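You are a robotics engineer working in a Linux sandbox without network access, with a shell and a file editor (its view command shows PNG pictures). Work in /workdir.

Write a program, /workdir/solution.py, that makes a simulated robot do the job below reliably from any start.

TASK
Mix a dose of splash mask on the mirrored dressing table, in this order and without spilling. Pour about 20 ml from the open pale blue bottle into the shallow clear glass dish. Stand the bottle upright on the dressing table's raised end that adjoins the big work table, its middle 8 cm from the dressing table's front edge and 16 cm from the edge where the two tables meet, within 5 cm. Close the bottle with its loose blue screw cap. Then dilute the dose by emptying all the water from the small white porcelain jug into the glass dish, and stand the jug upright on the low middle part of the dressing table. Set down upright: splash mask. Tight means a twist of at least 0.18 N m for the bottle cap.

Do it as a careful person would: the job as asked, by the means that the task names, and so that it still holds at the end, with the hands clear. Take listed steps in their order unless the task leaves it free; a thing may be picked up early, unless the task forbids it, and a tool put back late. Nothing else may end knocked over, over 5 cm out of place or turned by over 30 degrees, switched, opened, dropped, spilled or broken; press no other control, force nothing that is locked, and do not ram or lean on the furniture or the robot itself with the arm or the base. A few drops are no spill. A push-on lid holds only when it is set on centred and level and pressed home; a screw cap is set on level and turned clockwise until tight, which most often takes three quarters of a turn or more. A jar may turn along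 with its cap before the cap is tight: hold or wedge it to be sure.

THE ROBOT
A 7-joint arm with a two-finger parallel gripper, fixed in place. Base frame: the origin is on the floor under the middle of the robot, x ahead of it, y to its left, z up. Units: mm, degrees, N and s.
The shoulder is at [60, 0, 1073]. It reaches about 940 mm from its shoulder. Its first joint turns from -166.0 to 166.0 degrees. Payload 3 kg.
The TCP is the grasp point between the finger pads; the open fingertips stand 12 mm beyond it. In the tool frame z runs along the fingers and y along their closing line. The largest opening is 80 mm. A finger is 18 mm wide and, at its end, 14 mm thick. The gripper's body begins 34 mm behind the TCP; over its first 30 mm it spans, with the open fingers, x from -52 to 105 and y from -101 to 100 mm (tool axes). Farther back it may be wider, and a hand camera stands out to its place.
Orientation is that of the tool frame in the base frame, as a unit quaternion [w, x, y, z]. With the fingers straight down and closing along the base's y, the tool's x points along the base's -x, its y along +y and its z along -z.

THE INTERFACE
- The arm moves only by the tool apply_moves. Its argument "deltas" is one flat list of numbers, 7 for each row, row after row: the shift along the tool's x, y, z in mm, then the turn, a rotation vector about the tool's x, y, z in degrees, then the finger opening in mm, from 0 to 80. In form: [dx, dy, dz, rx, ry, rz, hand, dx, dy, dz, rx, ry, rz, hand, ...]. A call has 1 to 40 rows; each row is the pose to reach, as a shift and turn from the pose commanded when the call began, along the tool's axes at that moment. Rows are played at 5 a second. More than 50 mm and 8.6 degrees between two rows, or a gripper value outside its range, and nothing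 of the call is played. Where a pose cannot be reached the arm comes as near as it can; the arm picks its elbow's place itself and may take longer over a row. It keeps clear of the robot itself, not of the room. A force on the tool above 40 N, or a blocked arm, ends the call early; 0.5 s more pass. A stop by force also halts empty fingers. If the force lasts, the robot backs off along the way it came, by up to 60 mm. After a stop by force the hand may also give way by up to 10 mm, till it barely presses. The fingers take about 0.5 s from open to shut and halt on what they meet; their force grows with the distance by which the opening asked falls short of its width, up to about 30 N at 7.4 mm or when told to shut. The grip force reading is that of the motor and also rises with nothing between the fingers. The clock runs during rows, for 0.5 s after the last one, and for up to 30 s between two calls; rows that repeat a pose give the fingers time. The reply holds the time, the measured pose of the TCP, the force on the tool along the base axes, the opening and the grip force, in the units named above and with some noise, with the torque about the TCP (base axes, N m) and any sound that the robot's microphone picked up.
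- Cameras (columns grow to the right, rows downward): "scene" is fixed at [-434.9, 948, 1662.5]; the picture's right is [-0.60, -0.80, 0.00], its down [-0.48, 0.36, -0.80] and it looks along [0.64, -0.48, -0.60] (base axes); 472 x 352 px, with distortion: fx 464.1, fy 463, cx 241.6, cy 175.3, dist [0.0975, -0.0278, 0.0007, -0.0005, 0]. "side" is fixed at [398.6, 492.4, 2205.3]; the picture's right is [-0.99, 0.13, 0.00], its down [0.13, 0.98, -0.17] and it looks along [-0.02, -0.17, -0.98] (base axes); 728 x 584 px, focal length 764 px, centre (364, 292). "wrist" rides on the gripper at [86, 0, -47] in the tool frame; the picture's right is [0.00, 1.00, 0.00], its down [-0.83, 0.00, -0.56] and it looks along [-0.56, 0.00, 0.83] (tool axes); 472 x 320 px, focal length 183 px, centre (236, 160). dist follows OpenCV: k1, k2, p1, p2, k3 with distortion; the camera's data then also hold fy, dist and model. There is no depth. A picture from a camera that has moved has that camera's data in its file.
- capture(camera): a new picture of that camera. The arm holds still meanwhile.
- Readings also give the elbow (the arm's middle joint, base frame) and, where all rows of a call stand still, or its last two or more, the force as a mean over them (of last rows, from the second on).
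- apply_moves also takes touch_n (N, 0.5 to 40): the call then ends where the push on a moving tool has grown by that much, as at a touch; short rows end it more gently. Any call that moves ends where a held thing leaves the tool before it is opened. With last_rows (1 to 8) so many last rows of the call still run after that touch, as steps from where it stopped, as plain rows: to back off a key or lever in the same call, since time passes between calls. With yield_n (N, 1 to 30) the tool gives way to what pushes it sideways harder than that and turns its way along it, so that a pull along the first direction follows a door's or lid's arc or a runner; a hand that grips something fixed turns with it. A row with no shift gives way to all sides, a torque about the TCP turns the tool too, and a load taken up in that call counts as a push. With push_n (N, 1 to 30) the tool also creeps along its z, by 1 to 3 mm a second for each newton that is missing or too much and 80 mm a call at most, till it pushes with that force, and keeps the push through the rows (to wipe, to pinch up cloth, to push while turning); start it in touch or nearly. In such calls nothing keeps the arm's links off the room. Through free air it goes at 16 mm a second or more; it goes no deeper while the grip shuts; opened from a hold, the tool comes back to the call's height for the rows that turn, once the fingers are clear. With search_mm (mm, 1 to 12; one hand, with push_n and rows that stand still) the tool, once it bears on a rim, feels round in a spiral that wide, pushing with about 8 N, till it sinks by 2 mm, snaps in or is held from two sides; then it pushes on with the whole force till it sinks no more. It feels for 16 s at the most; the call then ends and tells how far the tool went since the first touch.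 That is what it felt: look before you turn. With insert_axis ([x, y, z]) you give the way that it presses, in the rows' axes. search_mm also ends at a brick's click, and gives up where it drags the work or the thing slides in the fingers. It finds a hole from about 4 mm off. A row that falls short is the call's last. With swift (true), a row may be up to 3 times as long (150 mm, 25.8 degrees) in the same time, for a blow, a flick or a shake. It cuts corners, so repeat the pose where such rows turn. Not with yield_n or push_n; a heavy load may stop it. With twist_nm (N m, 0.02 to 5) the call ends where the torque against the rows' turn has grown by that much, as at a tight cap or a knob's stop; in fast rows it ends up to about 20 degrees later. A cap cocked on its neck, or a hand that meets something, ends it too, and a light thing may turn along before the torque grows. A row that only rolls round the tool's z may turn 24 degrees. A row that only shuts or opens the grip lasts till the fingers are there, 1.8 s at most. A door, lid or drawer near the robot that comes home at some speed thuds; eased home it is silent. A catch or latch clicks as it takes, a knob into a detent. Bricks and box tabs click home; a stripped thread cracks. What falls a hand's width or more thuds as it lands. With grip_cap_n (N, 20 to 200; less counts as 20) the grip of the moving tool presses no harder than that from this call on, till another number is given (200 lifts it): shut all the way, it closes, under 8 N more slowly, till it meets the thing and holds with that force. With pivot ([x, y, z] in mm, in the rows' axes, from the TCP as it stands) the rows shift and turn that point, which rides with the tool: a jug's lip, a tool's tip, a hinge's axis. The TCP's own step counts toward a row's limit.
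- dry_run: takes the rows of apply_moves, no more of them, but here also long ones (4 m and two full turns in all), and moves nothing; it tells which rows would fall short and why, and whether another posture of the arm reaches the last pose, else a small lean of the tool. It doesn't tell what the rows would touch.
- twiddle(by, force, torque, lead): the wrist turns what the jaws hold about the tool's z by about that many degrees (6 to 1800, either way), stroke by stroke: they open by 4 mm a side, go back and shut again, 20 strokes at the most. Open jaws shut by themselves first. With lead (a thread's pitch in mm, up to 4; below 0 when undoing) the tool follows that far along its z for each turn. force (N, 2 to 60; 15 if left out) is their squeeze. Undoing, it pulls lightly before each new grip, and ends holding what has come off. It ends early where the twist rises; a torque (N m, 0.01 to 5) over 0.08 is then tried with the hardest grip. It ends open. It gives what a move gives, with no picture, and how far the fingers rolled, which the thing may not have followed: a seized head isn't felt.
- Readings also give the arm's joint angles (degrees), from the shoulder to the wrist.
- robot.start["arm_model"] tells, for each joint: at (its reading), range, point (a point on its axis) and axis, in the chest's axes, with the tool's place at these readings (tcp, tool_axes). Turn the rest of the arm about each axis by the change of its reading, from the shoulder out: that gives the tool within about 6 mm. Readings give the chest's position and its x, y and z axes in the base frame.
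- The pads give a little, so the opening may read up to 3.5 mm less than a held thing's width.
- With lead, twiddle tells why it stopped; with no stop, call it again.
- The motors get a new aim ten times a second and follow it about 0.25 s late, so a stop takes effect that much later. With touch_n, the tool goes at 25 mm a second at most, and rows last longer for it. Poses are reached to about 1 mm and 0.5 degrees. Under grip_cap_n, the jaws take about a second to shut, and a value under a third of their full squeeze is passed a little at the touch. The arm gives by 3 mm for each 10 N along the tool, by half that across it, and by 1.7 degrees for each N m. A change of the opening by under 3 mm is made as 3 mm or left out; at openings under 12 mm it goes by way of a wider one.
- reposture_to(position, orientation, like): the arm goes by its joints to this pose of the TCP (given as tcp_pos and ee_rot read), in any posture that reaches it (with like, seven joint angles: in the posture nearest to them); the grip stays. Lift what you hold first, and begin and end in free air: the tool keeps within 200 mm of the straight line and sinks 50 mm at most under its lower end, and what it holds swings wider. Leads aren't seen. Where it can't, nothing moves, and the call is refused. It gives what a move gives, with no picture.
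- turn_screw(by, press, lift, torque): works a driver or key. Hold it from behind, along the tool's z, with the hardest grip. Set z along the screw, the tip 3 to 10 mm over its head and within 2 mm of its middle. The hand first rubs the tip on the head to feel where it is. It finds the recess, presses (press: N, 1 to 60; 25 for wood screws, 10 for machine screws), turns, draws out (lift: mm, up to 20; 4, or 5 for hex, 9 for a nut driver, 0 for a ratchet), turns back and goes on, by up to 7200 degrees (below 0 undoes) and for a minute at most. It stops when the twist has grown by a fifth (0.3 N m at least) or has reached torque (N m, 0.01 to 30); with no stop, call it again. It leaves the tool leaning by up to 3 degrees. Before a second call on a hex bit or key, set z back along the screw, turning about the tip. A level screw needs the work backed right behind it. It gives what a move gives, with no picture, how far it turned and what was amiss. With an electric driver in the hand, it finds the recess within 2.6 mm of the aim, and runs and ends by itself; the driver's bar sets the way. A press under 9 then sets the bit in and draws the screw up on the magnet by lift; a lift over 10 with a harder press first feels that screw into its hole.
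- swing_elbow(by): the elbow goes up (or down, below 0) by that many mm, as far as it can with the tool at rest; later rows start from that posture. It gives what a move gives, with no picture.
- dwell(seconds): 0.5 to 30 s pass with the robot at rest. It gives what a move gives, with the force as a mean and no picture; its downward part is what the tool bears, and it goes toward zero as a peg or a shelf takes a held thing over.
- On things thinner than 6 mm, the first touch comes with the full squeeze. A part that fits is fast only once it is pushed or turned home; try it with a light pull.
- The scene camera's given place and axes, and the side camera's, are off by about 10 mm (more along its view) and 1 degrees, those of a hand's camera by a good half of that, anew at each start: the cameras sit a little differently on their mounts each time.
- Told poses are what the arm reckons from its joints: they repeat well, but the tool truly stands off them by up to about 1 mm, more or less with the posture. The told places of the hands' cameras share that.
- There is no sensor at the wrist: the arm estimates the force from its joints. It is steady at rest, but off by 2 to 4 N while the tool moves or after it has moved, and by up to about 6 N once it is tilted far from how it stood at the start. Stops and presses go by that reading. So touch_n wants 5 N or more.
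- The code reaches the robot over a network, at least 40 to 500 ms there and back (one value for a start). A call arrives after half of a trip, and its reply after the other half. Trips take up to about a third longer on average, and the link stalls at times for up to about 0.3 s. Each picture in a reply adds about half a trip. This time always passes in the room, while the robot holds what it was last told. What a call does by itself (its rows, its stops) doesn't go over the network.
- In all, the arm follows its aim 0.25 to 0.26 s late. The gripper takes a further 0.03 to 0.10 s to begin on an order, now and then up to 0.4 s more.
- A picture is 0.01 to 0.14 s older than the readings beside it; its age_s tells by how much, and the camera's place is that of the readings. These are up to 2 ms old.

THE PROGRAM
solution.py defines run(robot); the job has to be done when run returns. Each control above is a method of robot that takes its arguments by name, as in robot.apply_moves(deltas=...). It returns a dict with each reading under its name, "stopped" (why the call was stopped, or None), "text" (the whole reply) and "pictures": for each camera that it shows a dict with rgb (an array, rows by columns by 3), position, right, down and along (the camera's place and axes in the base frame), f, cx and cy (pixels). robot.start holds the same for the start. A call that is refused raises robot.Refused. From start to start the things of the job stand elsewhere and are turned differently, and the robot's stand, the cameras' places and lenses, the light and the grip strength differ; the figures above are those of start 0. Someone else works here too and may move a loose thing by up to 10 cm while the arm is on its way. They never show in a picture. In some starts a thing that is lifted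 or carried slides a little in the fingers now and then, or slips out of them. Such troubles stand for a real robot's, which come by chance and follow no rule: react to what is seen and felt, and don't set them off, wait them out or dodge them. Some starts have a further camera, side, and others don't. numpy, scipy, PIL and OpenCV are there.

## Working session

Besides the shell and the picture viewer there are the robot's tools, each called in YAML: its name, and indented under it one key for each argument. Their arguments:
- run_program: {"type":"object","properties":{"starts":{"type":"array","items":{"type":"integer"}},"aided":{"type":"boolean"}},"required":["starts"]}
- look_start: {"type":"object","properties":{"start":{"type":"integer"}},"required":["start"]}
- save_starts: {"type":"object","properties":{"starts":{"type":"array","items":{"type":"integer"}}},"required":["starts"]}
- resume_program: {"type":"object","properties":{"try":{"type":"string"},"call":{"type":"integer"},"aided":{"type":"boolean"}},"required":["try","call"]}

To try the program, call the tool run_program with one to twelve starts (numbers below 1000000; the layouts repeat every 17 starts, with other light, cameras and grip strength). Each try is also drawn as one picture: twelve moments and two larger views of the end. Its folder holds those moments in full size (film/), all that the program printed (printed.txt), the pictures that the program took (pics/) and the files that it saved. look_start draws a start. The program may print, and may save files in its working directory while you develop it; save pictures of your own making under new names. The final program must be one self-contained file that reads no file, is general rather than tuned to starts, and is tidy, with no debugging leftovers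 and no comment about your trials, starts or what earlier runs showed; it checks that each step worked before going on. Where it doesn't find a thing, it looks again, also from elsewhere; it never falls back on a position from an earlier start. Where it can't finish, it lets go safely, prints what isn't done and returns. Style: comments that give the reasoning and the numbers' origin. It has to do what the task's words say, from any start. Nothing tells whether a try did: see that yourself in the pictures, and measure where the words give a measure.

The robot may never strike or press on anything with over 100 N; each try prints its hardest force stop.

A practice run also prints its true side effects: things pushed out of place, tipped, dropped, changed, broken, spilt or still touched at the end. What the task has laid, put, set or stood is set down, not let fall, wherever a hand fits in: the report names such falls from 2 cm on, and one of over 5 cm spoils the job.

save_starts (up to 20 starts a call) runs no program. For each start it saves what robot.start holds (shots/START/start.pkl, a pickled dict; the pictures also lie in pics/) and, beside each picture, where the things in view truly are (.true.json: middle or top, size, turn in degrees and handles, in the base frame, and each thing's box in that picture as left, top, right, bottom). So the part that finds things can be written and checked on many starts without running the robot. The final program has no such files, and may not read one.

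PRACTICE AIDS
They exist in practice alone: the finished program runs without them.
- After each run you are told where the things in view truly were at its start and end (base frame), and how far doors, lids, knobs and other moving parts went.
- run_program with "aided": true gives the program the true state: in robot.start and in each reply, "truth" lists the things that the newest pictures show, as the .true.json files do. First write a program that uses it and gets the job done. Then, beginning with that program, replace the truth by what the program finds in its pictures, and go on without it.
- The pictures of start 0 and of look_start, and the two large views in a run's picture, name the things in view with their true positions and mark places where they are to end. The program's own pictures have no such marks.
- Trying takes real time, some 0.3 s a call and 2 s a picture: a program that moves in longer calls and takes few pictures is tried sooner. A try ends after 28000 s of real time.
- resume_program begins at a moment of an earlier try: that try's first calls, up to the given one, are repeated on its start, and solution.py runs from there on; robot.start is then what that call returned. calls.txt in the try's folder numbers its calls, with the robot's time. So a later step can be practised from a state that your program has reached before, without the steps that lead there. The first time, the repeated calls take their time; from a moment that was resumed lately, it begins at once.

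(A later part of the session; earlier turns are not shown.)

```bash
cd /workdir && cat src/d_hold.py
```

```text
from a_base import *
from c_arm import *
from b_see import *
# ------------------------------------------------------------------------------ vessels in the hand


@dataclass(frozen=True)
class Shape:
    """Measured form of a vessel that is poured from."""
    outline: tuple   # (radius, height) pairs from the foot up
    lip: float       # how far from the axis the liquid leaves
    waist: float     # height at which the fingers take it from the side
    width: float     # the opening that they read there


SHAPES = {BOTTLE: Shape(((22, 0), (22, 25), (22, 50), (22, 75), (22, 105), (11, 134)), 9, 82, 41),
          JUG: Shape(((22, 0), (28, 12), (30, 25), (27, 40), (17, 55), (20, 82)), 27, 57, 27.5)}
RIMS = {BOTTLE: (8.2, 9.6), JUG: (16.7, 18.1), CAP: (12.3, 12.6)}    # radii of the upper edge's two sides
# Points over the side of the cap that faces the camera, as many as a rim has.
CAP_FLANK = np.array([CAP.radius * heading(a) + z * UP for a in range(130, 231, 20) for z in np.linspace(2, 40, 12)])
# The gripper's body in the tool's frame, without the fingers' slides.
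HAND_CORNERS = np.array([(x, y, z) for x in (-52, 105) for y in (-45, 45) for z in (-34, -64)], float)


def skyline(points):
    """Heights that a carried vessel has to stay over: that of the dish's rim, and of the raised end near it."""
    raised = np.clip(np.minimum(points[:, 0] + 25, points[:, 1] - NEAR_STEP + 25) / 12, 0, 1)
    return DISH.top + raised * (HIGH - DISH.top)


class Hold:
    """How a thing sits in the fingers: its foot in the tool's frame, and the lean that sets it upright."""

    def __init__(self, thing, arm, place):
        self.thing, self.azimuth, self.upright, self.opening = thing, arm.azimuth, arm.lean, arm.reply['opening']
        self.foot = arm.R.T @ (at(place, thing.ground) - arm.p)
        self.foot[1] = 0    # the fingers centre it
        self.taken, self.moved, self.firm = (self.foot, self.upright), np.zeros(2), True
        # The rim in the first picture is the mark by which later moves are measured.
        view, (p, R) = arm.look(), arm.measured()
        self.camera = R.T @ (view.p - p), R.T @ view.R
        rims = np.multiply.outer(RIMS[thing], ROUND) + thing.height * UP
        self.marks = self.foot + np.r_[rims, [CAP_FLANK]] @ self.axes.T
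        self.colour = np.median(view.sample(p + self.marks[2:] @ R.T)[0][0, :, 1:], 0)
        shifts = np.mgrid[-4:6.1:0.5, -3:3.1:0.5, -4:4.1:0.5].reshape(3, -1).T
        start = shifts[self.match(view, self.marks + shifts[:, None, None]).argmax()]
        self.shift, self.clear = climb(lambda x: self.match(view, (self.marks + x)[None])[0], start, 0.3)

    @property
    def axes(self):
        """The thing's axes in the tool's frame: x away from the hand, z up."""
        return hanging(180, self.upright).T

    def match(self, view, marks):
        """How well (0 to 1) the picture shows the thing's marks, for each of several placings of them."""
        view = copy(view)
        view.p, view.R = self.camera
        # Both edges of the rim count, for one alone can be taken for the lower end of the neck.
        edges = (rim_score(view, marks[:, 0], self.thing is BOTTLE) + rim_score(view, marks[:, 1], False)) / 2
        if self.thing is not CAP:
            return edges
        # The cap's rim is blue on blue, and clutter behind it has stronger edges. So its colour counts too.
        unlike = np.linalg.norm(view.tones_at(view.pixels(marks[:, 2]))[..., 1:] - self.colour, axis=-1)
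        return (edges + (1 / (1 + (unlike / 0.15) ** 4)).mean(-1)) / 2

    def follow(self, view):
        """Follows the thing as it slides down or pivots between the pads."""
        if self.clear < 0.55:    # a camera that sits far forward has a rim held from above out of its picture
            return
        foot, upright = self.taken
        up = hanging(180, upright)[2]
        hinge = foot - (foot @ up) * up    # the pads touch it abreast of its axis
        swing = 20 if upright > 45 else 0    # held from above, it hangs plumb
        moves = np.r_[[self.moved], np.mgrid[-1:32.1:0.5, -swing:swing + 0.1:0.5].reshape(2, -1).T]
        pivots = turn(moves[:, 1:] * [0, -1, 0])
        marks = (self.marks - hinge - moves[:, :1, None, None] * up) @ pivots.transpose(0, 2, 1)[:, None] + hinge
        scores = self.match(view, marks + self.shift)
        # A move has to gain more than the picture's grain explains, and a long one more than a short one.
        cost = 0.05 + 0.004 * np.linalg.norm(moves - self.moved, axis=1)
        cost[0] = 0
        best = (scores - cost).argmax()
        self.scores = scores[0], scores[best]  # dev
        seen = scores[best] > 0.68 * self.clear
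        if seen and best:
            self.moved = moves[best]
            self.foot = pivots[best] @ (foot - hinge - self.moved[0] * up) + hinge
            self.upright = upright + self.moved[1]
        # Beyond these, the thing is better set down and taken anew.
        self.firm = seen and self.moved[0] < 8 and abs(self.moved[1]) < 15

    def standing(self, place, azimuth):
        """The station at which the thing is upright with its foot at a place.

        Past a lean of 85 the wrist would come down on the table, so what is left of a pivot stays.
        """
        lean = min(self.upright, 85)
        return place - hanging(azimuth, lean) @ self.foot, azimuth, lean

    def pouring(self, lip, azimuth, tilt):
        """The lowest safe station at which the vessel is tilted so, with its lip over a place."""
        shape, R = SHAPES[self.thing], hanging(azimuth, self.upright - tilt)
        hull = np.vstack([r * ROUND[::6] + h * UP for r, h in shape.outline] + [[shape.lip, 0, self.thing.height]])
        hull = (hull @ self.axes.T + self.foot) @ R.T
        place = at(lip - hull[-1], 0)
        hull += place
        # While the vessel can still slide along its axis it keeps more room. When it pours it keeps little.
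        room = np.interp(tilt, [45, 72], [28, 6])
        # The camera ends up lowest when the jug is upside down; the sachet under it is 767 high.
        place[2] = max((skyline(hull) + room - hull[:, 2]).max(), 777 - (HAND_CORNERS @ R.T)[:, 2].min())
        return place, azimuth, self.upright - tilt
```

```bash
cd /workdir && cat src/e_job.py | head -c 29000
```

```text
from d_hold import *
# ---------------------------------------------------------------------------------------- the job

GOAL = np.array([80, -160, HIGH])     # from the task: 8 cm from the front edge, 16 cm from the seam
STAGE = np.array([78, -655, LOW])     # free ground on the low part, between the sachet and the incense holder
BOTTLE_SIDE, JUG_SIDE = 135, 100      # where the hand is, seen from the vessel, as pouring begins
HAND_ROOM = 77                        # from the cap to the bottle: 52 of the hand, 22 of the bottle, 3 to spare
DOSE = 20                             # ml, from the task
# The dish is the measuring cup: radii of a pool in it, and the millilitres that make it so wide.
GAUGE = (24, 27, 30.8, 33.2, 35, 41), (3, 6.5, 13.3, 20, 25, 50)


class Job:
    def __init__(self, robot):
        self.robot, self.arm = robot, Arm(robot)
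        self.calibration = Calibration()
        self.overview = []
        self.places = {}
        self.hold = None
        self.dish, self.dose = DISH, 0

    # Finding

    def learn(self, views):
        """Improves the camera's calibration by new views."""
        arm = self.arm
        if len(self.calibration.marks) < 20:    # more add time, but no accuracy
            for view in views:
                self.calibration.add(view)
            arm.mount = self.calibration.solve()
            for view in views + [mark[0] for mark in self.calibration.marks]:
                view.place(arm.mount, arm.origin, arm.axes)

    def look_round(self):
        """Looks for the tables from high up, first ahead and then to the sides, and goes on in their frame."""
        arm = self.arm
        for azimuths in ((80, 40, 0, -40), (-80, -120, 120)):
            for azimuth in azimuths:
                sweep = np.linspace(arm.bearing(arm.p), azimuth, 8)[1:]
                arm.through([(430 * heading(a) + 1200 * UP, a, 0) for a in sweep])
                self.overview.append(arm.look())
            match, yaw, corner = find_table(self.overview)
            if match > 0.47:
                return arm.shift_frame(yaw, corner)
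        raise Trouble('the dressing table is not in sight')

    def survey(self):
        """Calibrates the camera, makes the table's frame exact and finds the things roughly."""
        arm, near = self.arm, []
        # Along the table, and then leaning: only views at different leans fix the camera's mount.
        for station in (((40, -760, 1030), -15, 0), ((60, -560, 1020), 20, 0), ((40, -330, 1030), -10, 0),
                        ((70, -150, 1060), 40, 0), ((-30, -40, 1030), 140, 60), ((10, -290, 1020), 120, 40)):
            if station[2] == 0:
                arm.untwist()
            arm.travel(np.array(station[0], float), *station[1:])
            near.append(arm.look())
        views = self.overview + near
        self.learn(views)
        for _ in range(2):
            arm.shift_frame(*fit_table(views))
            for view in views:
                view.place(arm.mount, arm.origin, arm.axes)
        for thing in (BOTTLE, CAP, DISH, JUG):
            self.places[thing.name] = search(near, thing)[0]
            note('coarse', thing, self.places[thing.name], 0)

    def circle(self, spot, height):
        """Three views from over a spot, a third of a turn apart, so that the camera's errors cancel."""
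        arm = self.arm
        arm.untwist()
        azimuths = arm.bearing(spot) + np.array([-75, 45, 165])    # about the middle of the last joint's range
        if arm.azimuth > azimuths[1]:
            azimuths = azimuths[::-1]
        arm.hand = min(arm.hand, 45)    # wide fingers would sweep too near the bottle
        over = arm.in_reach(spot, height)
        if apart(arm.p, over) < 25 and abs(arm.lean) < 2:
            arm.go(over, lean=0)
        else:
            arm.travel(over, np.clip(arm.azimuth, azimuths.min(), azimuths.max()))
        views, tool = [], []
        for azimuth in azimuths:
            arm.roll(azimuth)
            views.append(arm.look())
            tool.append(arm.measured()[0])
        self.learn(views)
        # The camera has circled the tool. Centred on the tool's readings, it finds places in their terms.
        shift = at(np.mean(tool, 0) - np.mean([view.p for view in views], 0), 0)
        for view in views:
            view.p = view.p + shift
        note('shift', shift)
        return views

    def locate(self, thing):
        """Finds a thing from close by: first where it was last seen, then all over its region."""
        x0, x1, y0, y1 = thing.region
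        last = self.places[thing.name]
        spots = [last] + sorted((np.array([x, y, 0]) for x in (x0 + 50, x1 - 70) for y in np.arange(y0 + 70, y1, 140)),
                                key=lambda spot: apart(spot, last))
        visited = []
        while spots and len(visited) < 14:
            visited.append(spots.pop(0))
            views = self.circle(visited[-1], thing.hover)
            place, score = search(views, thing, visited[-1], 130)
            note('close', thing, place, score)
            if score >= thing.sure and apart(place, visited[-1]) < 15:
                if thing is not DISH:
                    place = climb(lambda x: ring_score(views, x, thing.radius), at(place, thing.top), 1)[0]
                self.places[thing.name] = at(place, thing.ground)
                note('fine', thing, place, score)
                return views
            # Anything like it gets a look from right above.
            if score >= 0.6 * thing.sure and all(apart(place, spot) >= 15 for spot in visited):
                spots.insert(0, place)
        raise Trouble(f'the {thing.name} is not to be found')

    def confirm(self, thing, views):
        """Makes sure that a thing still stands where it was found. Such slanting views match less well."""
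        place, score = search(views, thing, self.places[thing.name], 20)
        note('last', thing, place, score)
        if score < (0.35 if thing is DISH else 0.65) * thing.sure or apart(place, self.places[thing.name]) > 8:
            raise Trouble(f'the {thing.name} is no longer where it was')

    # Taking and setting down

    def take(self, thing, width):
        """Shuts the fingers and checks by their opening that they have the thing."""
        opening = self.arm.grip(0)
        note('take', thing, opening)
        if abs(opening - width) > 3:
            raise Trouble(f'the fingers shut to {opening} mm on the {thing.name}')
        self.hold = Hold(thing, self.arm, self.places[thing.name])

    def take_from_above(self, thing, azimuth, depth, width):
        """Takes a thing so deep under its top, where it is so wide."""
        arm, place = self.arm, self.places[thing.name]
        arm.hand = width + 26
        arm.roll(azimuth)
        arm.go(at(place, thing.top + 30), azimuth, 0)
        view = arm.look()
        view.free[:] = 1    # from so near, it shows between the fingers
        self.confirm(thing, [view])
        arm.aim(at(place, thing.top - depth), azimuth)
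        self.take(thing, width)
        self.lift(10)

    def take_from_side(self, thing, azimuth, lean):
        """Takes a vessel for pouring, and lifts it over the jars and the dish."""
        arm, shape = self.arm, SHAPES[thing]
        along = hanging(azimuth, lean)[:, 2]
        # The jug's neck is taken short of its axis, which keeps the fingertips out of the water's way.
        grasp = self.places[thing.name] + shape.waist * UP + (8 * heading(azimuth) if thing is JUG else 0)
        arm.hand = shape.width + 30
        arm.travel(grasp - 85 * along, azimuth, lean)
        for gap in (45, 0):
            self.confirm(thing, [arm.look()])
            arm.go(grasp - gap * along, azimuth, lean, mm=15)
        self.take(thing, shape.width)
        self.lift(42)

    def lift(self, height):
        self.arm.go(self.arm.p + height * UP, mm=8)
        self.check_hold()

    def watch_hold(self):
        """Takes a picture, makes sure that the thing is still held, and follows it if it has slid."""
        arm, hold = self.arm, self.hold
        view = arm.look()
        if arm.reply['opening'] < hold.opening - 10:
            self.places[hold.thing.name], self.hold = at(arm.p, hold.thing.ground), None
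            raise Trouble(f'the {hold.thing.name} has slipped out')
        hold.follow(view)
        note('hold', hold, view, *arm.measured(), arm.reply['opening'], hold.moved, getattr(hold, 'scores', 0), hold.clear)
        return view

    def check_hold(self):
        """Like watch_hold, where the work can only go on with a good grip."""
        view = self.watch_hold()
        if not self.hold.firm:
            raise Trouble(f'the {self.hold.thing.name} has slid too far in the fingers')
        return view

    def set_down(self, place, azimuth):
        """Carries the held thing over a place, sets it down by touch, lets go and backs off."""
        arm, hold = self.arm, self.hold
        arm.go(at(hold.standing(place, azimuth)[0], arm.p[2]), azimuth, mm=20, degrees=6)
        self.watch_hold()
        for _ in range(3):
            spot, _, lean = hold.standing(place, azimuth)
            arm.go(at(spot, min(arm.p[2], spot[2] + 35)), azimuth, lean, mm=15)
            if not arm.touch_down(spot[2] - 40):
                raise Trouble(f'nothing bears the {hold.thing.name}')
            note('touched', arm.p[2] - spot[2])
            # A touch that comes early is either a thing that has slid, or the force reading's drift.
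            if arm.p[2] < spot[2] + 5:
                break
            self.watch_hold()
        self.places[hold.thing.name] = at(arm.p + arm.R @ hold.foot, hold.thing.ground)
        self.let_go()

    def let_go(self):
        """Opens the fingers and draws them back along their length."""
        arm = self.arm
        arm.grip(min(80, max(arm.reply['opening'] + 28, 60)))
        self.hold = None
        arm.go(arm.p - 60 * arm.R[:, 2], mm=15)

    def free_hand(self):
        """After trouble: stands what is held where it came from, and gets the hand clear."""
        arm, hold = self.arm, self.hold
        if hold is None:
            if arm.p[2] < TRAVEL - 5:
                self.let_go()
            return
        place, azimuth = self.places[hold.thing.name], hold.azimuth
        if apart(arm.p, place) > 25:
            spot, _, lean = hold.standing(place + 50 * UP, azimuth)
            height = max(arm.p[2] + 20, spot[2])
            # The bottle is righted where it is, over the dish. With anything else the hand
            # first leaves the spot, or it would swing into the standing bottle.
            arm.through([(at(arm.p, height), arm.azimuth, arm.lean),
                         (at(arm.p if hold.thing is BOTTLE else spot, height), azimuth, lean)], mm=20, degrees=5)
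        self.set_down(place, azimuth)

    # The steps

    def fetch_bottle(self):
        self.locate(BOTTLE)
        # Near the books the hand has to come more squarely, or its left end would meet them.
        self.take_from_side(BOTTLE, np.interp(self.places['bottle'][0], [185, 205], [150, 165]), 75)

    def gauge(self, view):
        """Millilitres in the dish. Less than about 5 make no round pool, and count as none."""
        radius = find_pool(view, self.places['dish'])
        if radius is None:
            return self.dose
        self.dish = replace(POOL, radius=radius)
        return np.interp(radius, *GAUGE)

    def pour_dose(self):
        """Pours in dips, and gauges the pool whenever it has come to rest."""
        arm = self.arm
        self.locate(self.dish)
        self.fetch_bottle()
        hold, dish = self.hold, self.places['dish']

        def tilted(tilt):
            # The stream lands up to 20 ahead of the lip and drips fall as far behind, so the lip is over the middle.
            return hold.pouring(dish, BOTTLE_SIDE, tilt)

        def tilt_through(*tilts):
            arm.through([tilted(tilt) for tilt in tilts], mm=20, degrees=5)
            return self.check_hold()

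        arm.go(at(tilted(0)[0], arm.p[2]), BOTTLE_SIDE, mm=20, degrees=5)
        self.check_hold()
        views = [tilt_through(10, 20, 30, 40, 50), tilt_through(60), tilt_through(70)]
        note('dish', DISH, *search(views, self.dish, dish, 110))
        self.confirm(self.dish, views)
        tilt = 80.0    # short of where a well filled bottle begins to run
        while self.dose < DOSE - 2:    # the smallest dip would add more than is missing then
            if tilt > 105:
                raise Trouble(f'the bottle gives no more than {self.dose:.0f} ml')
            moved = hold.moved
            arm.go(*tilted(tilt), degrees=0.5)    # any faster, and the first gush splashes
            self.watch_hold()
            if hold.moved is moved:
                self.robot.dwell(seconds=1)
            arm.go(*tilted(tilt - 4), degrees=2)
            self.robot.dwell(seconds=1.5)
            self.dose = self.gauge(self.check_hold())
            # A degree more lets out 5 ml, and a dip to the same tilt again still gives 2.5.
            # After a pivot in the fingers the tilt is known to a degree only, so it goes back by that.
            tilt += np.clip((DOSE - self.dose - 2.5) / 5, 0.1, 1.5) if hold.moved is moved else -1
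        print(f'poured {self.dose:.0f} ml')
        arm.through([tilted(tilt) for tilt in range(70, -1, -10)], mm=20, degrees=5)

    @property
    def goal(self):
        """The bottle's place. It gives way, within what the task allows, if the cap lies too near."""
        cap = self.places['cap']
        return GOAL + np.clip(HAND_ROOM + 8 - apart(GOAL, cap), 0, 40) * heading(azimuth_of(GOAL - cap))

    def stand_bottle(self):
        if self.hold:
            self.watch_hold()
            self.arm.go(*self.hold.standing(at(self.arm.p, HIGH + 35), BOTTLE_SIDE), mm=15)
            self.set_down(self.goal, BOTTLE_SIDE)
        self.locate(BOTTLE)
        bottle = self.places['bottle']
        if apart(bottle, GOAL) > 44 or apart(bottle, self.places['cap']) < HAND_ROOM:
            self.fetch_bottle()
            self.set_down(self.goal, BOTTLE_SIDE)
            self.locate(BOTTLE)
        self.check_bottle()

    def check_bottle(self):
        if apart(self.places['bottle'], GOAL) > 48:    # the task allows 50
            raise Trouble('the bottle is not at its place')

    def put_cap_on(self):
        """Sets the cap on the neck and keeps hold of it, with the wrist wound back for screwing."""
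        arm = self.arm
        self.locate(CAP)
        if apart(self.places['cap'], self.places['bottle']) < HAND_ROOM:
            self.stand_bottle()
            self.locate(CAP)
        cap = self.places['cap']
        if apart(cap, self.places['bottle']) < HAND_ROOM:
            raise Trouble('there is no room for the hand between the cap and the bottle')
        # The hand is thinnest opposite the camera, so that side faces the bottle.
        lowest = arm.bearing(cap) - 105
        azimuth = (azimuth_of(self.places['bottle'] - cap) - lowest + 25) % 360 + lowest - 25
        self.take_from_above(CAP, np.clip(azimuth, lowest, lowest + 300), 11, 24.8)
        hold = self.hold
        arm.go(at(arm.p, 990), mm=20)
        self.check_hold()
        self.locate(BOTTLE)
        mouth = at(self.places['bottle'], BOTTLE.top)
        azimuth = arm.bearing(mouth) + 190
        arm.roll(azimuth)
        self.check_hold()
        # The cap has about a millimetre of play. On the neck it sinks by 13; on the rim it does not.
        for hop in [np.zeros(3)] + [r * heading(a) for r, n in ((1.1, 6), (2.2, 12)) for a in np.arange(n) * 360 / n]:
            place = hold.standing(mouth + hop, azimuth)[0]
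            arm.aim(place + 4 * UP, azimuth)
            arm.touch_down(place[2] - 25)
            note('hop', hop, arm.p - place)
            if arm.p[2] < place[2] - 5:
                break
        else:
            raise Trouble('the cap does not go onto the neck')
        self.places['bottle'], self.hold = at(arm.p + arm.R @ hold.foot, HIGH), None

    def screw_cap(self):
        """The thread takes a turn, which is two strokes of the wrist. Pressing keeps the bottle from turning along."""
        arm, bottle = self.arm, self.places['bottle']
        azimuth = arm.bearing(bottle) + 190
        for _ in range(2):
            if arm.hand:
                arm.roll(azimuth)
                arm.aim(at(bottle, CLOSED.top - 10), azimuth)
                if abs(arm.grip(0) - 2 * CAP.radius) > 3:
                    raise Trouble('the cap is not between the fingers')
            arm.press(bottle, 11)
            arm.play(arm.rolled(-240, 12, sink=2.5))
            arm.go(at(bottle, arm.measured()[0][2]), lean=0)
            note('screwed', arm.p[2], arm.reply['force'])
            arm.grip(45)
        arm.go(at(bottle, CLOSED.top + 28), mm=15)

    def tighten_cap(self):
        """Turns the cap with the fingertips on its top, bearing down nearly as hard as the arm allows.

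        The bottle's foot holds 0.0055 N m for each newton, which makes 0.2 N m. A grip from the
        side would slide down the cap under that load. The cap yields by 14 degrees in all, so
        after 66 the bottle has long been turning along, and the twist is the most that there is.
        """
        arm, bottle = self.arm, self.places['bottle']
        azimuth, turned = arm.bearing(bottle) + 130, 0
        arm.roll(azimuth)
        arm.grip(15)
        for _ in range(12):    # the arm backs off whenever the push passes 40 N
            arm.aim(at(bottle, CLOSED.top + 19), azimuth)
            arm.press(bottle, 35)
            height = arm.measured()[0][2] - 12    # of the fingertips
            if abs(height - CLOSED.top) > 2.5:
                raise Trouble(f'the top of the cap is at {height:.0f}, so it is not screwed home')
            while turned < 66 and not arm.bear(bottle, 38, 0.5, -3):
                turned += 3
                note('tighten', arm.reply['force'], arm.measured()[0], None)
            arm.go(at(bottle, CLOSED.top + 12), lean=0, mm=4)
            arm.go(at(bottle, CLOSED.top + 30))
            if turned >= 66:
                note('shot', arm.look())
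                return
        raise Trouble('the arm does not keep up the push that makes the cap tight')

    def close_bottle(self):
        if self.arm.hand:    # the cap has been let go of
            self.locate(CLOSED)
        self.screw_cap()
        self.tighten_cap()

    def fetch_jug(self):
        """Brings the jug onto free ground with its spout toward the dish, and takes it by the neck there."""
        arm = self.arm
        for _ in range(4):
            views = self.locate(JUG)
            jug = self.places['jug']
            handle = find_handle(views, jug)
            note('handle', handle)
            swing = (JUG_SIDE - handle + 180) % 360 - 180
            if apart(jug, STAGE) < 20 and abs(swing) < 10:
                return self.take_from_side(JUG, JUG_SIDE - swing, 78)
            # The fingers close across the handle's line, with the camera on or opposite the handle's side.
            middle = arm.bearing(jug) + 45
            start = (handle + swing / 2 - middle + 90) % 180 + middle - 90 - swing / 2
            self.take_from_above(JUG, start, 6.5, 36.5)
            # Along the front edge the way is free.
            arm.through([self.hold.standing(at(spot, LOW + 10), start) for spot in ((70, jug[1]), STAGE)], mm=15)
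            self.places['jug'] = STAGE
            self.set_down(STAGE, start + swing)
        raise Trouble('the jug does not stay where it is put')

    def empty_jug(self):
        """Tilts the jug well past the last drop, and checks that the pool has grown."""
        arm = self.arm
        self.locate(self.dish)
        self.fetch_jug()
        hold, dish = self.hold, self.places['dish']

        def tilted(tilt):
            # The jug tilts as it comes, so that the hand is overhead by the time it is near the bottle.
            # The stream's reach is greatest at first, when the jug is fullest.
            short = np.interp(tilt, [0, 20, 40, 55, 65, 75, 90, 140], [-260, -190, -120, -60, -25, -5, 4, 0])
            return hold.pouring(dish + short * heading(JUG_SIDE), JUG_SIDE, tilt)

        for tilts in ((0, 20), (40, 55), (65, 75)):
            arm.through([tilted(tilt) for tilt in tilts], mm=20, degrees=5)
            view = self.check_hold()
        self.confirm(self.dish, [view])
        # The water leaves between 85 and 140 degrees.
        for tilt in range(80, 151, 10):
            arm.through([tilted(tilt - 5), tilted(tilt)], degrees=1.3)
            self.watch_hold()
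        self.robot.dwell(seconds=3)
        self.watch_hold()
        arm.through([tilted(tilt) for tilt in (140, 120, 105, 90, 78)], mm=20, degrees=5)
        mixture = self.gauge(self.watch_hold())
        for tilts in ((65, 55, 40), (20, 0)):
            arm.through([tilted(tilt) for tilt in tilts], mm=20, degrees=5)
            self.watch_hold()
        if mixture < self.dose + 5:
            raise Trouble('no water is seen to have come into the dish')

    def stand_jug(self):
        if self.hold:
            self.set_down(STAGE, JUG_SIDE)
        self.locate(JUG)    # its rim shows as a circle at that height only if it stands upright

    def look_over(self):
        """Sees that the closed bottle is still at its place, and takes the hand away."""
        self.locate(CLOSED)
        self.check_bottle()
        self.arm.go(at(self.arm.p, TRAVEL + 30))


def attempt(robot, step, name):
    """Runs a step and tells whether it worked."""
    try:
        step()
        return True
    except (Trouble, robot.Refused) as trouble:
        print(f'trouble with {name}: {trouble}')
        note('trouble', str(trouble))
        return False


def run(robot):
    job = Job(robot)
    steps = [(job.look_round, 'finding the table'), (job.survey, 'finding the things'),
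             (job.pour_dose, 'pouring the dose'), (job.stand_bottle, 'standing the bottle at its place'),
             (job.put_cap_on, 'putting the cap on'), (job.close_bottle, 'screwing it tight'),
             (job.empty_jug, 'emptying the jug'), (job.stand_jug, 'standing the jug'),
             (job.look_over, 'the last check')]
    failures = 0
    while steps and failures < 4:
        if attempt(robot, *steps[0]):
            steps, failures = steps[1:], 0
            continue
        failures += 1
        # A step begins anew with an empty hand, or not at all.
        if not any(attempt(robot, job.free_hand, 'freeing the hand') for _ in range(3)) and job.hold:
            print(f'the {job.hold.thing.name} is still in the hand, for there is no safe way to set it down')
            break
    print('not done: ' + ', '.join(name for _, name in steps) if steps else 'done')
```

```bash
cd /workdir && cat src/a_base.py src/c_arm.py; diff src/d_hold.py src_v5/d_hold.py; diff src/e_job.py src_v5/e_job.py; cat src/z_dev.py src/x_fault.py
```

```text
"""Mixes a dose of splash mask on the mirrored dressing table.

Everything is found with the hand camera and planned in the table's frame: the origin is on the
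floor under the corner where the front edge meets the work table, x runs toward the wall and y
toward the work table. Azimuths count anticlockwise from x. Units are mm, degrees and N.
"""
from copy import copy
from dataclasses import dataclass, replace

import cv2
import numpy as np
from scipy.ndimage import gaussian_filter1d
from scipy.optimize import least_squares, minimize
from scipy.spatial.transform import Rotation

# The dressing table, as measured: two raised ends, level with the work table, and a low middle.
HIGH, LOW = 800.0, 754.0
NEAR_STEP, FAR_STEP = -245.0, -851.0    # y of the steps between them
UP = np.array([0.0, 0.0, 1.0])


def note(*a, **k):
    pass


class Trouble(Exception):
    """A step did not work out."""


def turn(vector):
    """Rotation matrix of a rotation vector in degrees."""
    return Rotation.from_rotvec(np.asarray(vector, float), degrees=True).as_matrix()


def heading(azimuth):
    """Level unit vector, or vectors, at an azimuth."""
    a = np.radians(azimuth)
    return np.stack([np.cos(a), np.sin(a), np.zeros_like(a)], -1)


def azimuth_of(vector):
    return np.degrees(np.arctan2(vector[1], vector[0]))


def at(place, z):
    """The point at a height over a place."""
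    return np.array([place[0], place[1], z], float)


def apart(a, b):
    """Distance as seen from above."""
    return np.hypot(a[0] - b[0], a[1] - b[1])


def plane(xs, ys, z):
    """A level grid of points."""
    x, y = np.meshgrid(xs, ys, indexing='ij')
    return np.dstack([x, y, np.full(x.shape, z)])


def climb(score, start, step):
    """The nearest maximum of a function, and its height."""
    start = np.asarray(start, float)
    simplex = start + np.eye(len(start) + 1, len(start)) * step
    result = minimize(lambda x: -score(x), start, method='Nelder-Mead',
                      options=dict(initial_simplex=simplex, xatol=0.03, fatol=1e-3))
    return result.x, -result.fun


ROUND = heading(np.arange(0, 360, 5.0))


@dataclass(frozen=True)
class Thing:
    """A thing of the job. Each is found by its round upper edge, whose size is measured."""
    name: str
    ground: float   # height of the top that it stands on
    height: float   # of its round upper edge above that
    radius: float   # of that edge
    region: tuple   # x from, x to, y from, y to: the part of that top which is free to stand on
    hover: float    # height of the TCP for a close look: the fingers clear whatever stands near
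    sure: float     # a match this good is the thing: midway between its score and the clutter's

    @property
    def top(self):
        return self.ground + self.height


BOTTLE = Thing('bottle', HIGH, 134.3, 8.2, (10, 230, -240, 40), 1000, 0.55)
CAP = Thing('cap', HIGH, 30, 12.5, (5, 230, -240, 40), 965, 0.52)
DISH = Thing('dish', LOW, 30.5, 42.5, (35, 240, -830, -275), 935, 0.08)
JUG = Thing('jug', LOW, 82.5, 18, (30, 250, -840, -265), 930, 0.5)
# Once there is a pool in the dish, that is the easier thing to see.
POOL = replace(DISH, height=12, radius=33, sure=0.4)
# Screwed home, the cap stands 13 over the bottle's mouth.
CLOSED = replace(BOTTLE, height=147, radius=CAP.radius, sure=0.45)


from a_base import *
# ---------------------------------------------------------------------------------------- moving

SHOULDER = np.array([60, 0, 1073.0])
TRAVEL = 1020    # the capped bottle stands 947 high, and the hand reaches 52 below a level tool
GIVE = np.array([0.15, 0.15, 0.35])    # mm for each newton on the hanging tool: the arm's give, and the pads'


def hanging(azimuth, lean=0):
    """Axes of the tool. Without lean the fingers point down and the camera looks toward the azimuth.

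    A lean swings the fingers away from the azimuth, till at 90 they are level with the camera on
    top. The closing line is always level.
    """
    return turn([0, 0, azimuth]) @ turn([0, lean, 0]) @ np.diag([-1.0, 1, -1])


class Arm:
    """Moves the tool between stations. A station is (place of the TCP, azimuth, lean)."""

    def __init__(self, robot):
        self.robot, self.reply = robot, robot.start
        self.origin, self.axes, self.mount = np.zeros(3), np.eye(3), np.zeros(6)
        self.hand = 80.0
        self.p, self.R = self.measured()    # the commanded pose, from which rows count

    def measured(self):
        w, *xyz = self.reply['ee_rot']
        return (self.axes.T @ (self.reply['tcp_pos'] - self.origin),
                self.axes.T @ Rotation.from_quat(xyz + [w]).as_matrix())

    def shift_frame(self, yaw, origin):
        """Goes on in a frame that is turned and shifted so from the present one."""
        self.origin, self.axes = self.origin + self.axes @ origin, self.axes @ turn([0, 0, yaw])
        self.p, self.R = self.measured()

    @property
    def shoulder(self):
        return self.axes.T @ (SHOULDER - self.origin)

    def bearing(self, place):
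        """Azimuth of a place as seen from the shoulder."""
        return azimuth_of(place - self.shoulder)

    def in_reach(self, place, z):
        """The point at a height over a place, drawn in if the hanging tool does not get that far.

        The wrist is then 88 short of the TCP and 210 above it, and the arm is stretched at 720.
        """
        reach = 88 + np.sqrt(715 ** 2 - (z + 210 - SHOULDER[2]) ** 2)
        return at(place, z) - max(apart(place, self.shoulder) - reach, 0) * heading(self.bearing(place))

    @property
    def azimuth(self):
        # The last joint lets the tool turn from 120 below the bearing to 210 above it.
        lowest = self.bearing(self.p) - 135
        return (azimuth_of(self.R[:, 1]) - 90 - lowest) % 360 + lowest

    @property
    def lean(self):
        return np.degrees(np.arctan2(self.R[2, 0], -self.R[2, 2]))

    def path(self, stations, mm, degrees):
        """Poses on straight lines through the stations, at most so far apart."""
        poses, last = [], np.r_[self.p, self.azimuth, self.lean]
        for place, azimuth, lean in stations:
            goal = np.r_[place, azimuth, lean]
            n = int(max(np.linalg.norm((goal - last)[:3]) / mm, np.linalg.norm((goal - last)[3:]) / degrees)) + 1
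            poses += [(x[:3], hanging(*x[3:])) for x in np.linspace(last, goal, n + 1)[1:]]
            last = goal
        return poses

    def rows(self, poses):
        """Poses as apply_moves takes them."""
        return [float(v) for p, R in poses for v in (
            *self.R.T @ (p - self.p), *Rotation.from_matrix(self.R.T @ R).as_rotvec(degrees=True), self.hand)]

    def play(self, poses, **options):
        """Plays poses and tells why the robot stopped, if it did."""
        while poses:
            # A call has 40 rows at most, and its rotation vectors have to stay short of a half turn.
            n = 1
            while n < min(40, len(poses)) and np.trace(self.R.T @ poses[n][1]) > 1 + 2 * np.cos(np.radians(160)):
                n += 1
            self.reply = self.robot.apply_moves(deltas=self.rows(poses[:n]), **options)
            if self.reply['stopped'] or 'out of reach' in self.reply['text']:
                self.p, self.R = self.measured()
                return self.reply['stopped'] or 'a pose is out of reach'
            (self.p, self.R), poses = poses[n - 1], poses[n:]
        return None

    def through(self, stations, mm=45, degrees=8):
        """Moves through free air, with at most so long a step for each row."""
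        poses = self.path(stations, mm, degrees)
        stopped = self.play(poses + poses[-1:] * 2)
        if stopped and (self.reply['stopped'] or np.linalg.norm(self.p - poses[-1][0]) > 4):
            raise Trouble(f'the arm did not get through: {stopped}')
        self.correct(2, 1)

    def correct(self, mm, degrees):
        """Whether the tool is further off than this. If it is, the next move makes up for it."""
        p, R = self.measured()
        off = apart(p, self.p) > mm or Rotation.from_matrix(R.T @ self.R).magnitude() > np.radians(degrees)
        if off:
            self.p, self.R = p, R
        return off

    def go(self, place, azimuth=None, lean=None, **pace):
        station = place, self.azimuth if azimuth is None else azimuth, self.lean if lean is None else lean
        self.through([station], **pace)

    def rolled(self, by, degrees=22, sink=0):
        """Poses that turn the hanging tool on the spot, anticlockwise from above."""
        return [(self.p - part * sink * UP, self.R @ turn([0, 0, -part * by]))
                for part in np.linspace(0, 1, int(abs(by) / degrees) + 2)[1:]]

    def roll(self, azimuth):
        poses = self.rolled(azimuth - self.azimuth)
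        self.play(poses + poses[-1:])

    def travel(self, place, azimuth, lean=0):
        """Goes to a station by way of a height at which the hand clears all that stands on the table."""
        here, there = (self.in_reach(p, max(TRAVEL, p[2])) for p in (self.p, place))
        stations = [(here, self.azimuth, self.lean)]
        if abs(azimuth - self.azimuth) > 60:    # the wrist turns that far only while the tool hangs
            stations += [(here, self.azimuth, 0), (there, azimuth, 0)]
        self.through(stations + [(there, azimuth, lean), (place, azimuth, lean)])

    def untwist(self):
        """Brings the elbow back on top. Left alone it creeps round, till the shoulder meets its stops."""
        if abs(self.reply['joint angles'][2]) < 25:
            return
        # A move by the joints may sink by 50, so it starts that much above the height for travel.
        above, bearing = self.in_reach(self.p, max(self.p[2], TRAVEL + 50)), self.bearing(self.p)
        self.travel(above, np.clip(self.azimuth, bearing - 100, bearing + 190))
        x, y, _ = self.reply['tcp_pos']
        self.reply = self.robot.reposture_to(position=self.reply['tcp_pos'], orientation=self.reply['ee_rot'],
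                                             like=[azimuth_of([x - 60, y]), 0, 0, 120, 0, 60, bearing - self.azimuth])
        self.p, self.R = self.measured()

    def aim(self, place, azimuth):
        """Comes down on a place until the readings agree with it.

        The arm takes no notice of a step under a millimetre, so each correction starts from above.
        """
        for _ in range(4):
            self.through([(place + 6 * UP, azimuth, 0), (place, azimuth, 0)], mm=15)
            if not self.correct(0.35, 0.5):
                return

    def grip(self, opening):
        """Opens or shuts the fingers, and gives the opening that they stop at."""
        self.hand = opening
        self.play([(self.p, self.R)])
        self.play([(self.p, self.R)] * 2)
        return self.reply['opening']

    def touch_down(self, lowest):
        """Sinks at 10 mm/s until something bears the tool, and tells whether it does.

        A touch is 6 N, since the force reading is off by up to 4 N while the tool moves.
        """
        poses = self.path([(at(self.p, lowest), self.azimuth, self.lean)], 2, 8)
        return self.play([(p, self.R) for p, _ in poses], touch_n=6) is not None

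    @property
    def push(self):
        return self.reply['force'][2]

    def bear(self, place, newtons, gain, by=0):
        """One step toward bearing down so hard on a place, while the tool turns by so many degrees.

        Under load the arm also gives outward and leans, which would tip the bottle. That is made up for.
        """
        p, R = self.measured()
        shift = at(place - p, 0) + GIVE * (self.axes.T @ self.reply['force'] - newtons * UP)
        plumb = np.degrees(np.cross(R[:, 2], -UP))
        pose = self.p + np.clip(gain * shift, -4, 4), turn(gain * plumb + by * UP) @ self.R
        return self.play([pose])

    def press(self, place, newtons):
        """Bears down on a place, step by step, until the push is there."""
        for _ in range(15):
            if self.bear(place, newtons, 1):
                break
            if self.push > newtons - 3:
                return
        raise Trouble(f'the hand does not get to press with {newtons} N')

    def look(self):
        picture = self.robot.capture(camera='wrist')['pictures']['wrist']
        return View(picture).place(self.mount, self.origin, self.axes)


19,20d18
< # Points over the side of the cap that faces the camera, as many as a rim has.
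< CAP_FLANK = np.array([CAP.radius * heading(a) + z * UP for a in range(130, 231, 20) for z in np.linspace(2, 40, 12)])
42,44c40
<         rims = np.multiply.outer(RIMS[thing], ROUND) + thing.height * UP
<         self.marks = self.foot + np.r_[rims, [CAP_FLANK]] @ self.axes.T
<         self.colour = np.median(view.sample(p + self.marks[2:] @ R.T)[0][0, :, 1:], 0)
---
>         self.rim = self.foot + (np.multiply.outer(RIMS[thing], ROUND) + thing.height * UP) @ self.axes.T
46,47c42,43
<         start = shifts[self.match(view, self.marks + shifts[:, None, None]).argmax()]
<         self.shift, self.clear = climb(lambda x: self.match(view, (self.marks + x)[None])[0], start, 0.3)
---
>         start = shifts[self.match(view, self.rim + shifts[:, None, None]).argmax()]
>         self.shift, self.clear = climb(lambda x: self.match(view, (self.rim + x)[None])[0], start, 0.3)
54,55c50,51
<     def match(self, view, marks):
<         """How well (0 to 1) the picture shows the thing's marks, for each of several placings of them."""
---
>     def match(self, view, rims):
>         """Both edges of the rim count, for one alone can be taken for the lower end of the neck."""
58,64c54
<         # Both edges of the rim count, for one alone can be taken for the lower end of the neck.
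<         edges = (rim_score(view, marks[:, 0], self.thing is BOTTLE) + rim_score(view, marks[:, 1], False)) / 2
<         if self.thing is not CAP:
<             return edges
<         # The cap's rim is blue on blue, and clutter behind it has stronger edges. So its colour counts too.
<         unlike = np.linalg.norm(view.tones_at(view.pixels(marks[:, 2]))[..., 1:] - self.colour, axis=-1)
<         return (edges + (1 / (1 + (unlike / 0.15) ** 4)).mean(-1)) / 2
---
>         return (rim_score(view, rims[:, 0], self.thing is BOTTLE) + rim_score(view, rims[:, 1], False)) / 2
76,77c66,67
<         marks = (self.marks - hinge - moves[:, :1, None, None] * up) @ pivots.transpose(0, 2, 1)[:, None] + hinge
<         scores = self.match(view, marks + self.shift)
---
>         rims = (self.rim - hinge - moves[:, :1, None, None] * up) @ pivots.transpose(0, 2, 1)[:, None] + hinge
>         scores = self.match(view, rims + self.shift)

# ======== development wrapper
import pickle, time, traceback
LOG = []
NAMES = {'bottle': 'splash mask bottle', 'cap': 'bottle cap', 'dish': 'crystal dish', 'jug': 'small porcelain jug'}
class Spy:
    def __init__(s, robot):
        s.robot, s.start, s.Refused, s.n, s.T = robot, robot.start, robot.Refused, 0, {}
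        s.see(robot.start); s.last = robot.start
    def see(s, r):
        s.T.update({t['name']: t for t in r.get('truth', [])})
    def __getattr__(s, name):
        def call(**k):
            r = getattr(s.robot, name)(**k); s.n += 1; s.see(r)
            if 'tcp_pos' in r: s.last = r
            e = {a: b for a, b in r.items() if a not in ('truth', 'pictures')}
            e['truth'] = {t['name']: t for t in r.get('truth', [])}
            if r.get('pictures') and name == 'capture': e['picture'] = list(r['pictures'].values())[0]
            LOG.append(('call', s.n, name, {a: b for a, b in k.items() if a != 'deltas'}, e))
            return r
        return call
def note(tag, *a):
    arm = JOB.arm
    def plain(x):
        if isinstance(x, Thing): return x.name
        if isinstance(x, Hold): return dict(thing=x.thing.name, foot=x.foot.copy(), upright=x.upright, opening=x.opening)
        if isinstance(x, View): return None
        return x
    LOG.append(('note', SPY.n, tag, [plain(x) for x in a], dict(origin=arm.origin, axes=arm.axes, mount=arm.mount.copy(), T=dict(SPY.T))))
_init = Job.__init__
def _spy_init(self, robot):
    global JOB
    JOB = self; _init(self, robot)
Job.__init__ = _spy_init
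_run = run
def run(robot):
    global SPY
    SPY = Spy(robot)
    try:
        (DEV if 'DEV' in globals() else _run)(SPY)
    except Exception:
        print(traceback.format_exc()[-900:])
    pickle.dump(({k: v for k, v in robot.start.items()}, LOG), open('log.pkl', 'wb'))
# development: wrong beliefs stand for moved things, opened fingers for slips
RNG = None
def _shifted(place, thing, mm):
    x0, x1, y0, y1 = thing.region
    for _ in range(200):
        p = place + mm * heading(RNG.uniform(0, 360))
        if x0 + 25 < p[0] < x1 - 25 and y0 + 15 < p[1] < y1 - 15: return p
    return place
_survey, _locate, _lift = Job.survey, Job.locate, Job.lift
DONE = set()
def survey(self):
    global RNG
    RNG = np.random.default_rng(int(SPY.start['pictures']['wrist']['rgb'].sum()))
    _survey(self)
    for t in (BOTTLE, DISH, JUG): self.places[t.name] = _shifted(self.places[t.name], t, 100)
def locate(self, thing):
    if thing is CAP and 'cap0' not in DONE:
        DONE.add('cap0'); self.places['cap'] = _shifted(self.places['cap'], thing, 100)
    v = _locate(self, thing)
    if thing.name not in DONE and thing.name != 'dish':
        DONE.add(thing.name); old = self.places[thing.name]
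        self.places[thing.name] = _shifted(old, thing, RNG.uniform(25, 100)); print('moved', thing.name, (old - self.places[thing.name]).round(), SPY.n)
    return v
def lift(self, height):
    name = self.hold.thing.name
    if name != 'bottle' and 'slip' + name not in DONE:
        DONE.add('slip' + name); arm = self.arm; print('slip', name, SPY.n)
        arm.go(arm.p + 8 * UP, mm=8); arm.grip(60); arm.go(arm.p + 30 * UP); arm.grip(0)
        return self.check_hold()
    _lift(self, height)
Job.survey, Job.locate, Job.lift = survey, locate, lift

_side = Job.take_from_side
def side(self, thing, *a):
    _side(self, thing, *a)
    if 'dish' + thing.name not in DONE:
        DONE.add('dish' + thing.name); old = self.places['dish']
        self.places['dish'] = _shifted(old, DISH, RNG.uniform(15, 100)); print('moved dish', (old - self.places['dish']).round(), SPY.n)
Job.take_from_side = side
```

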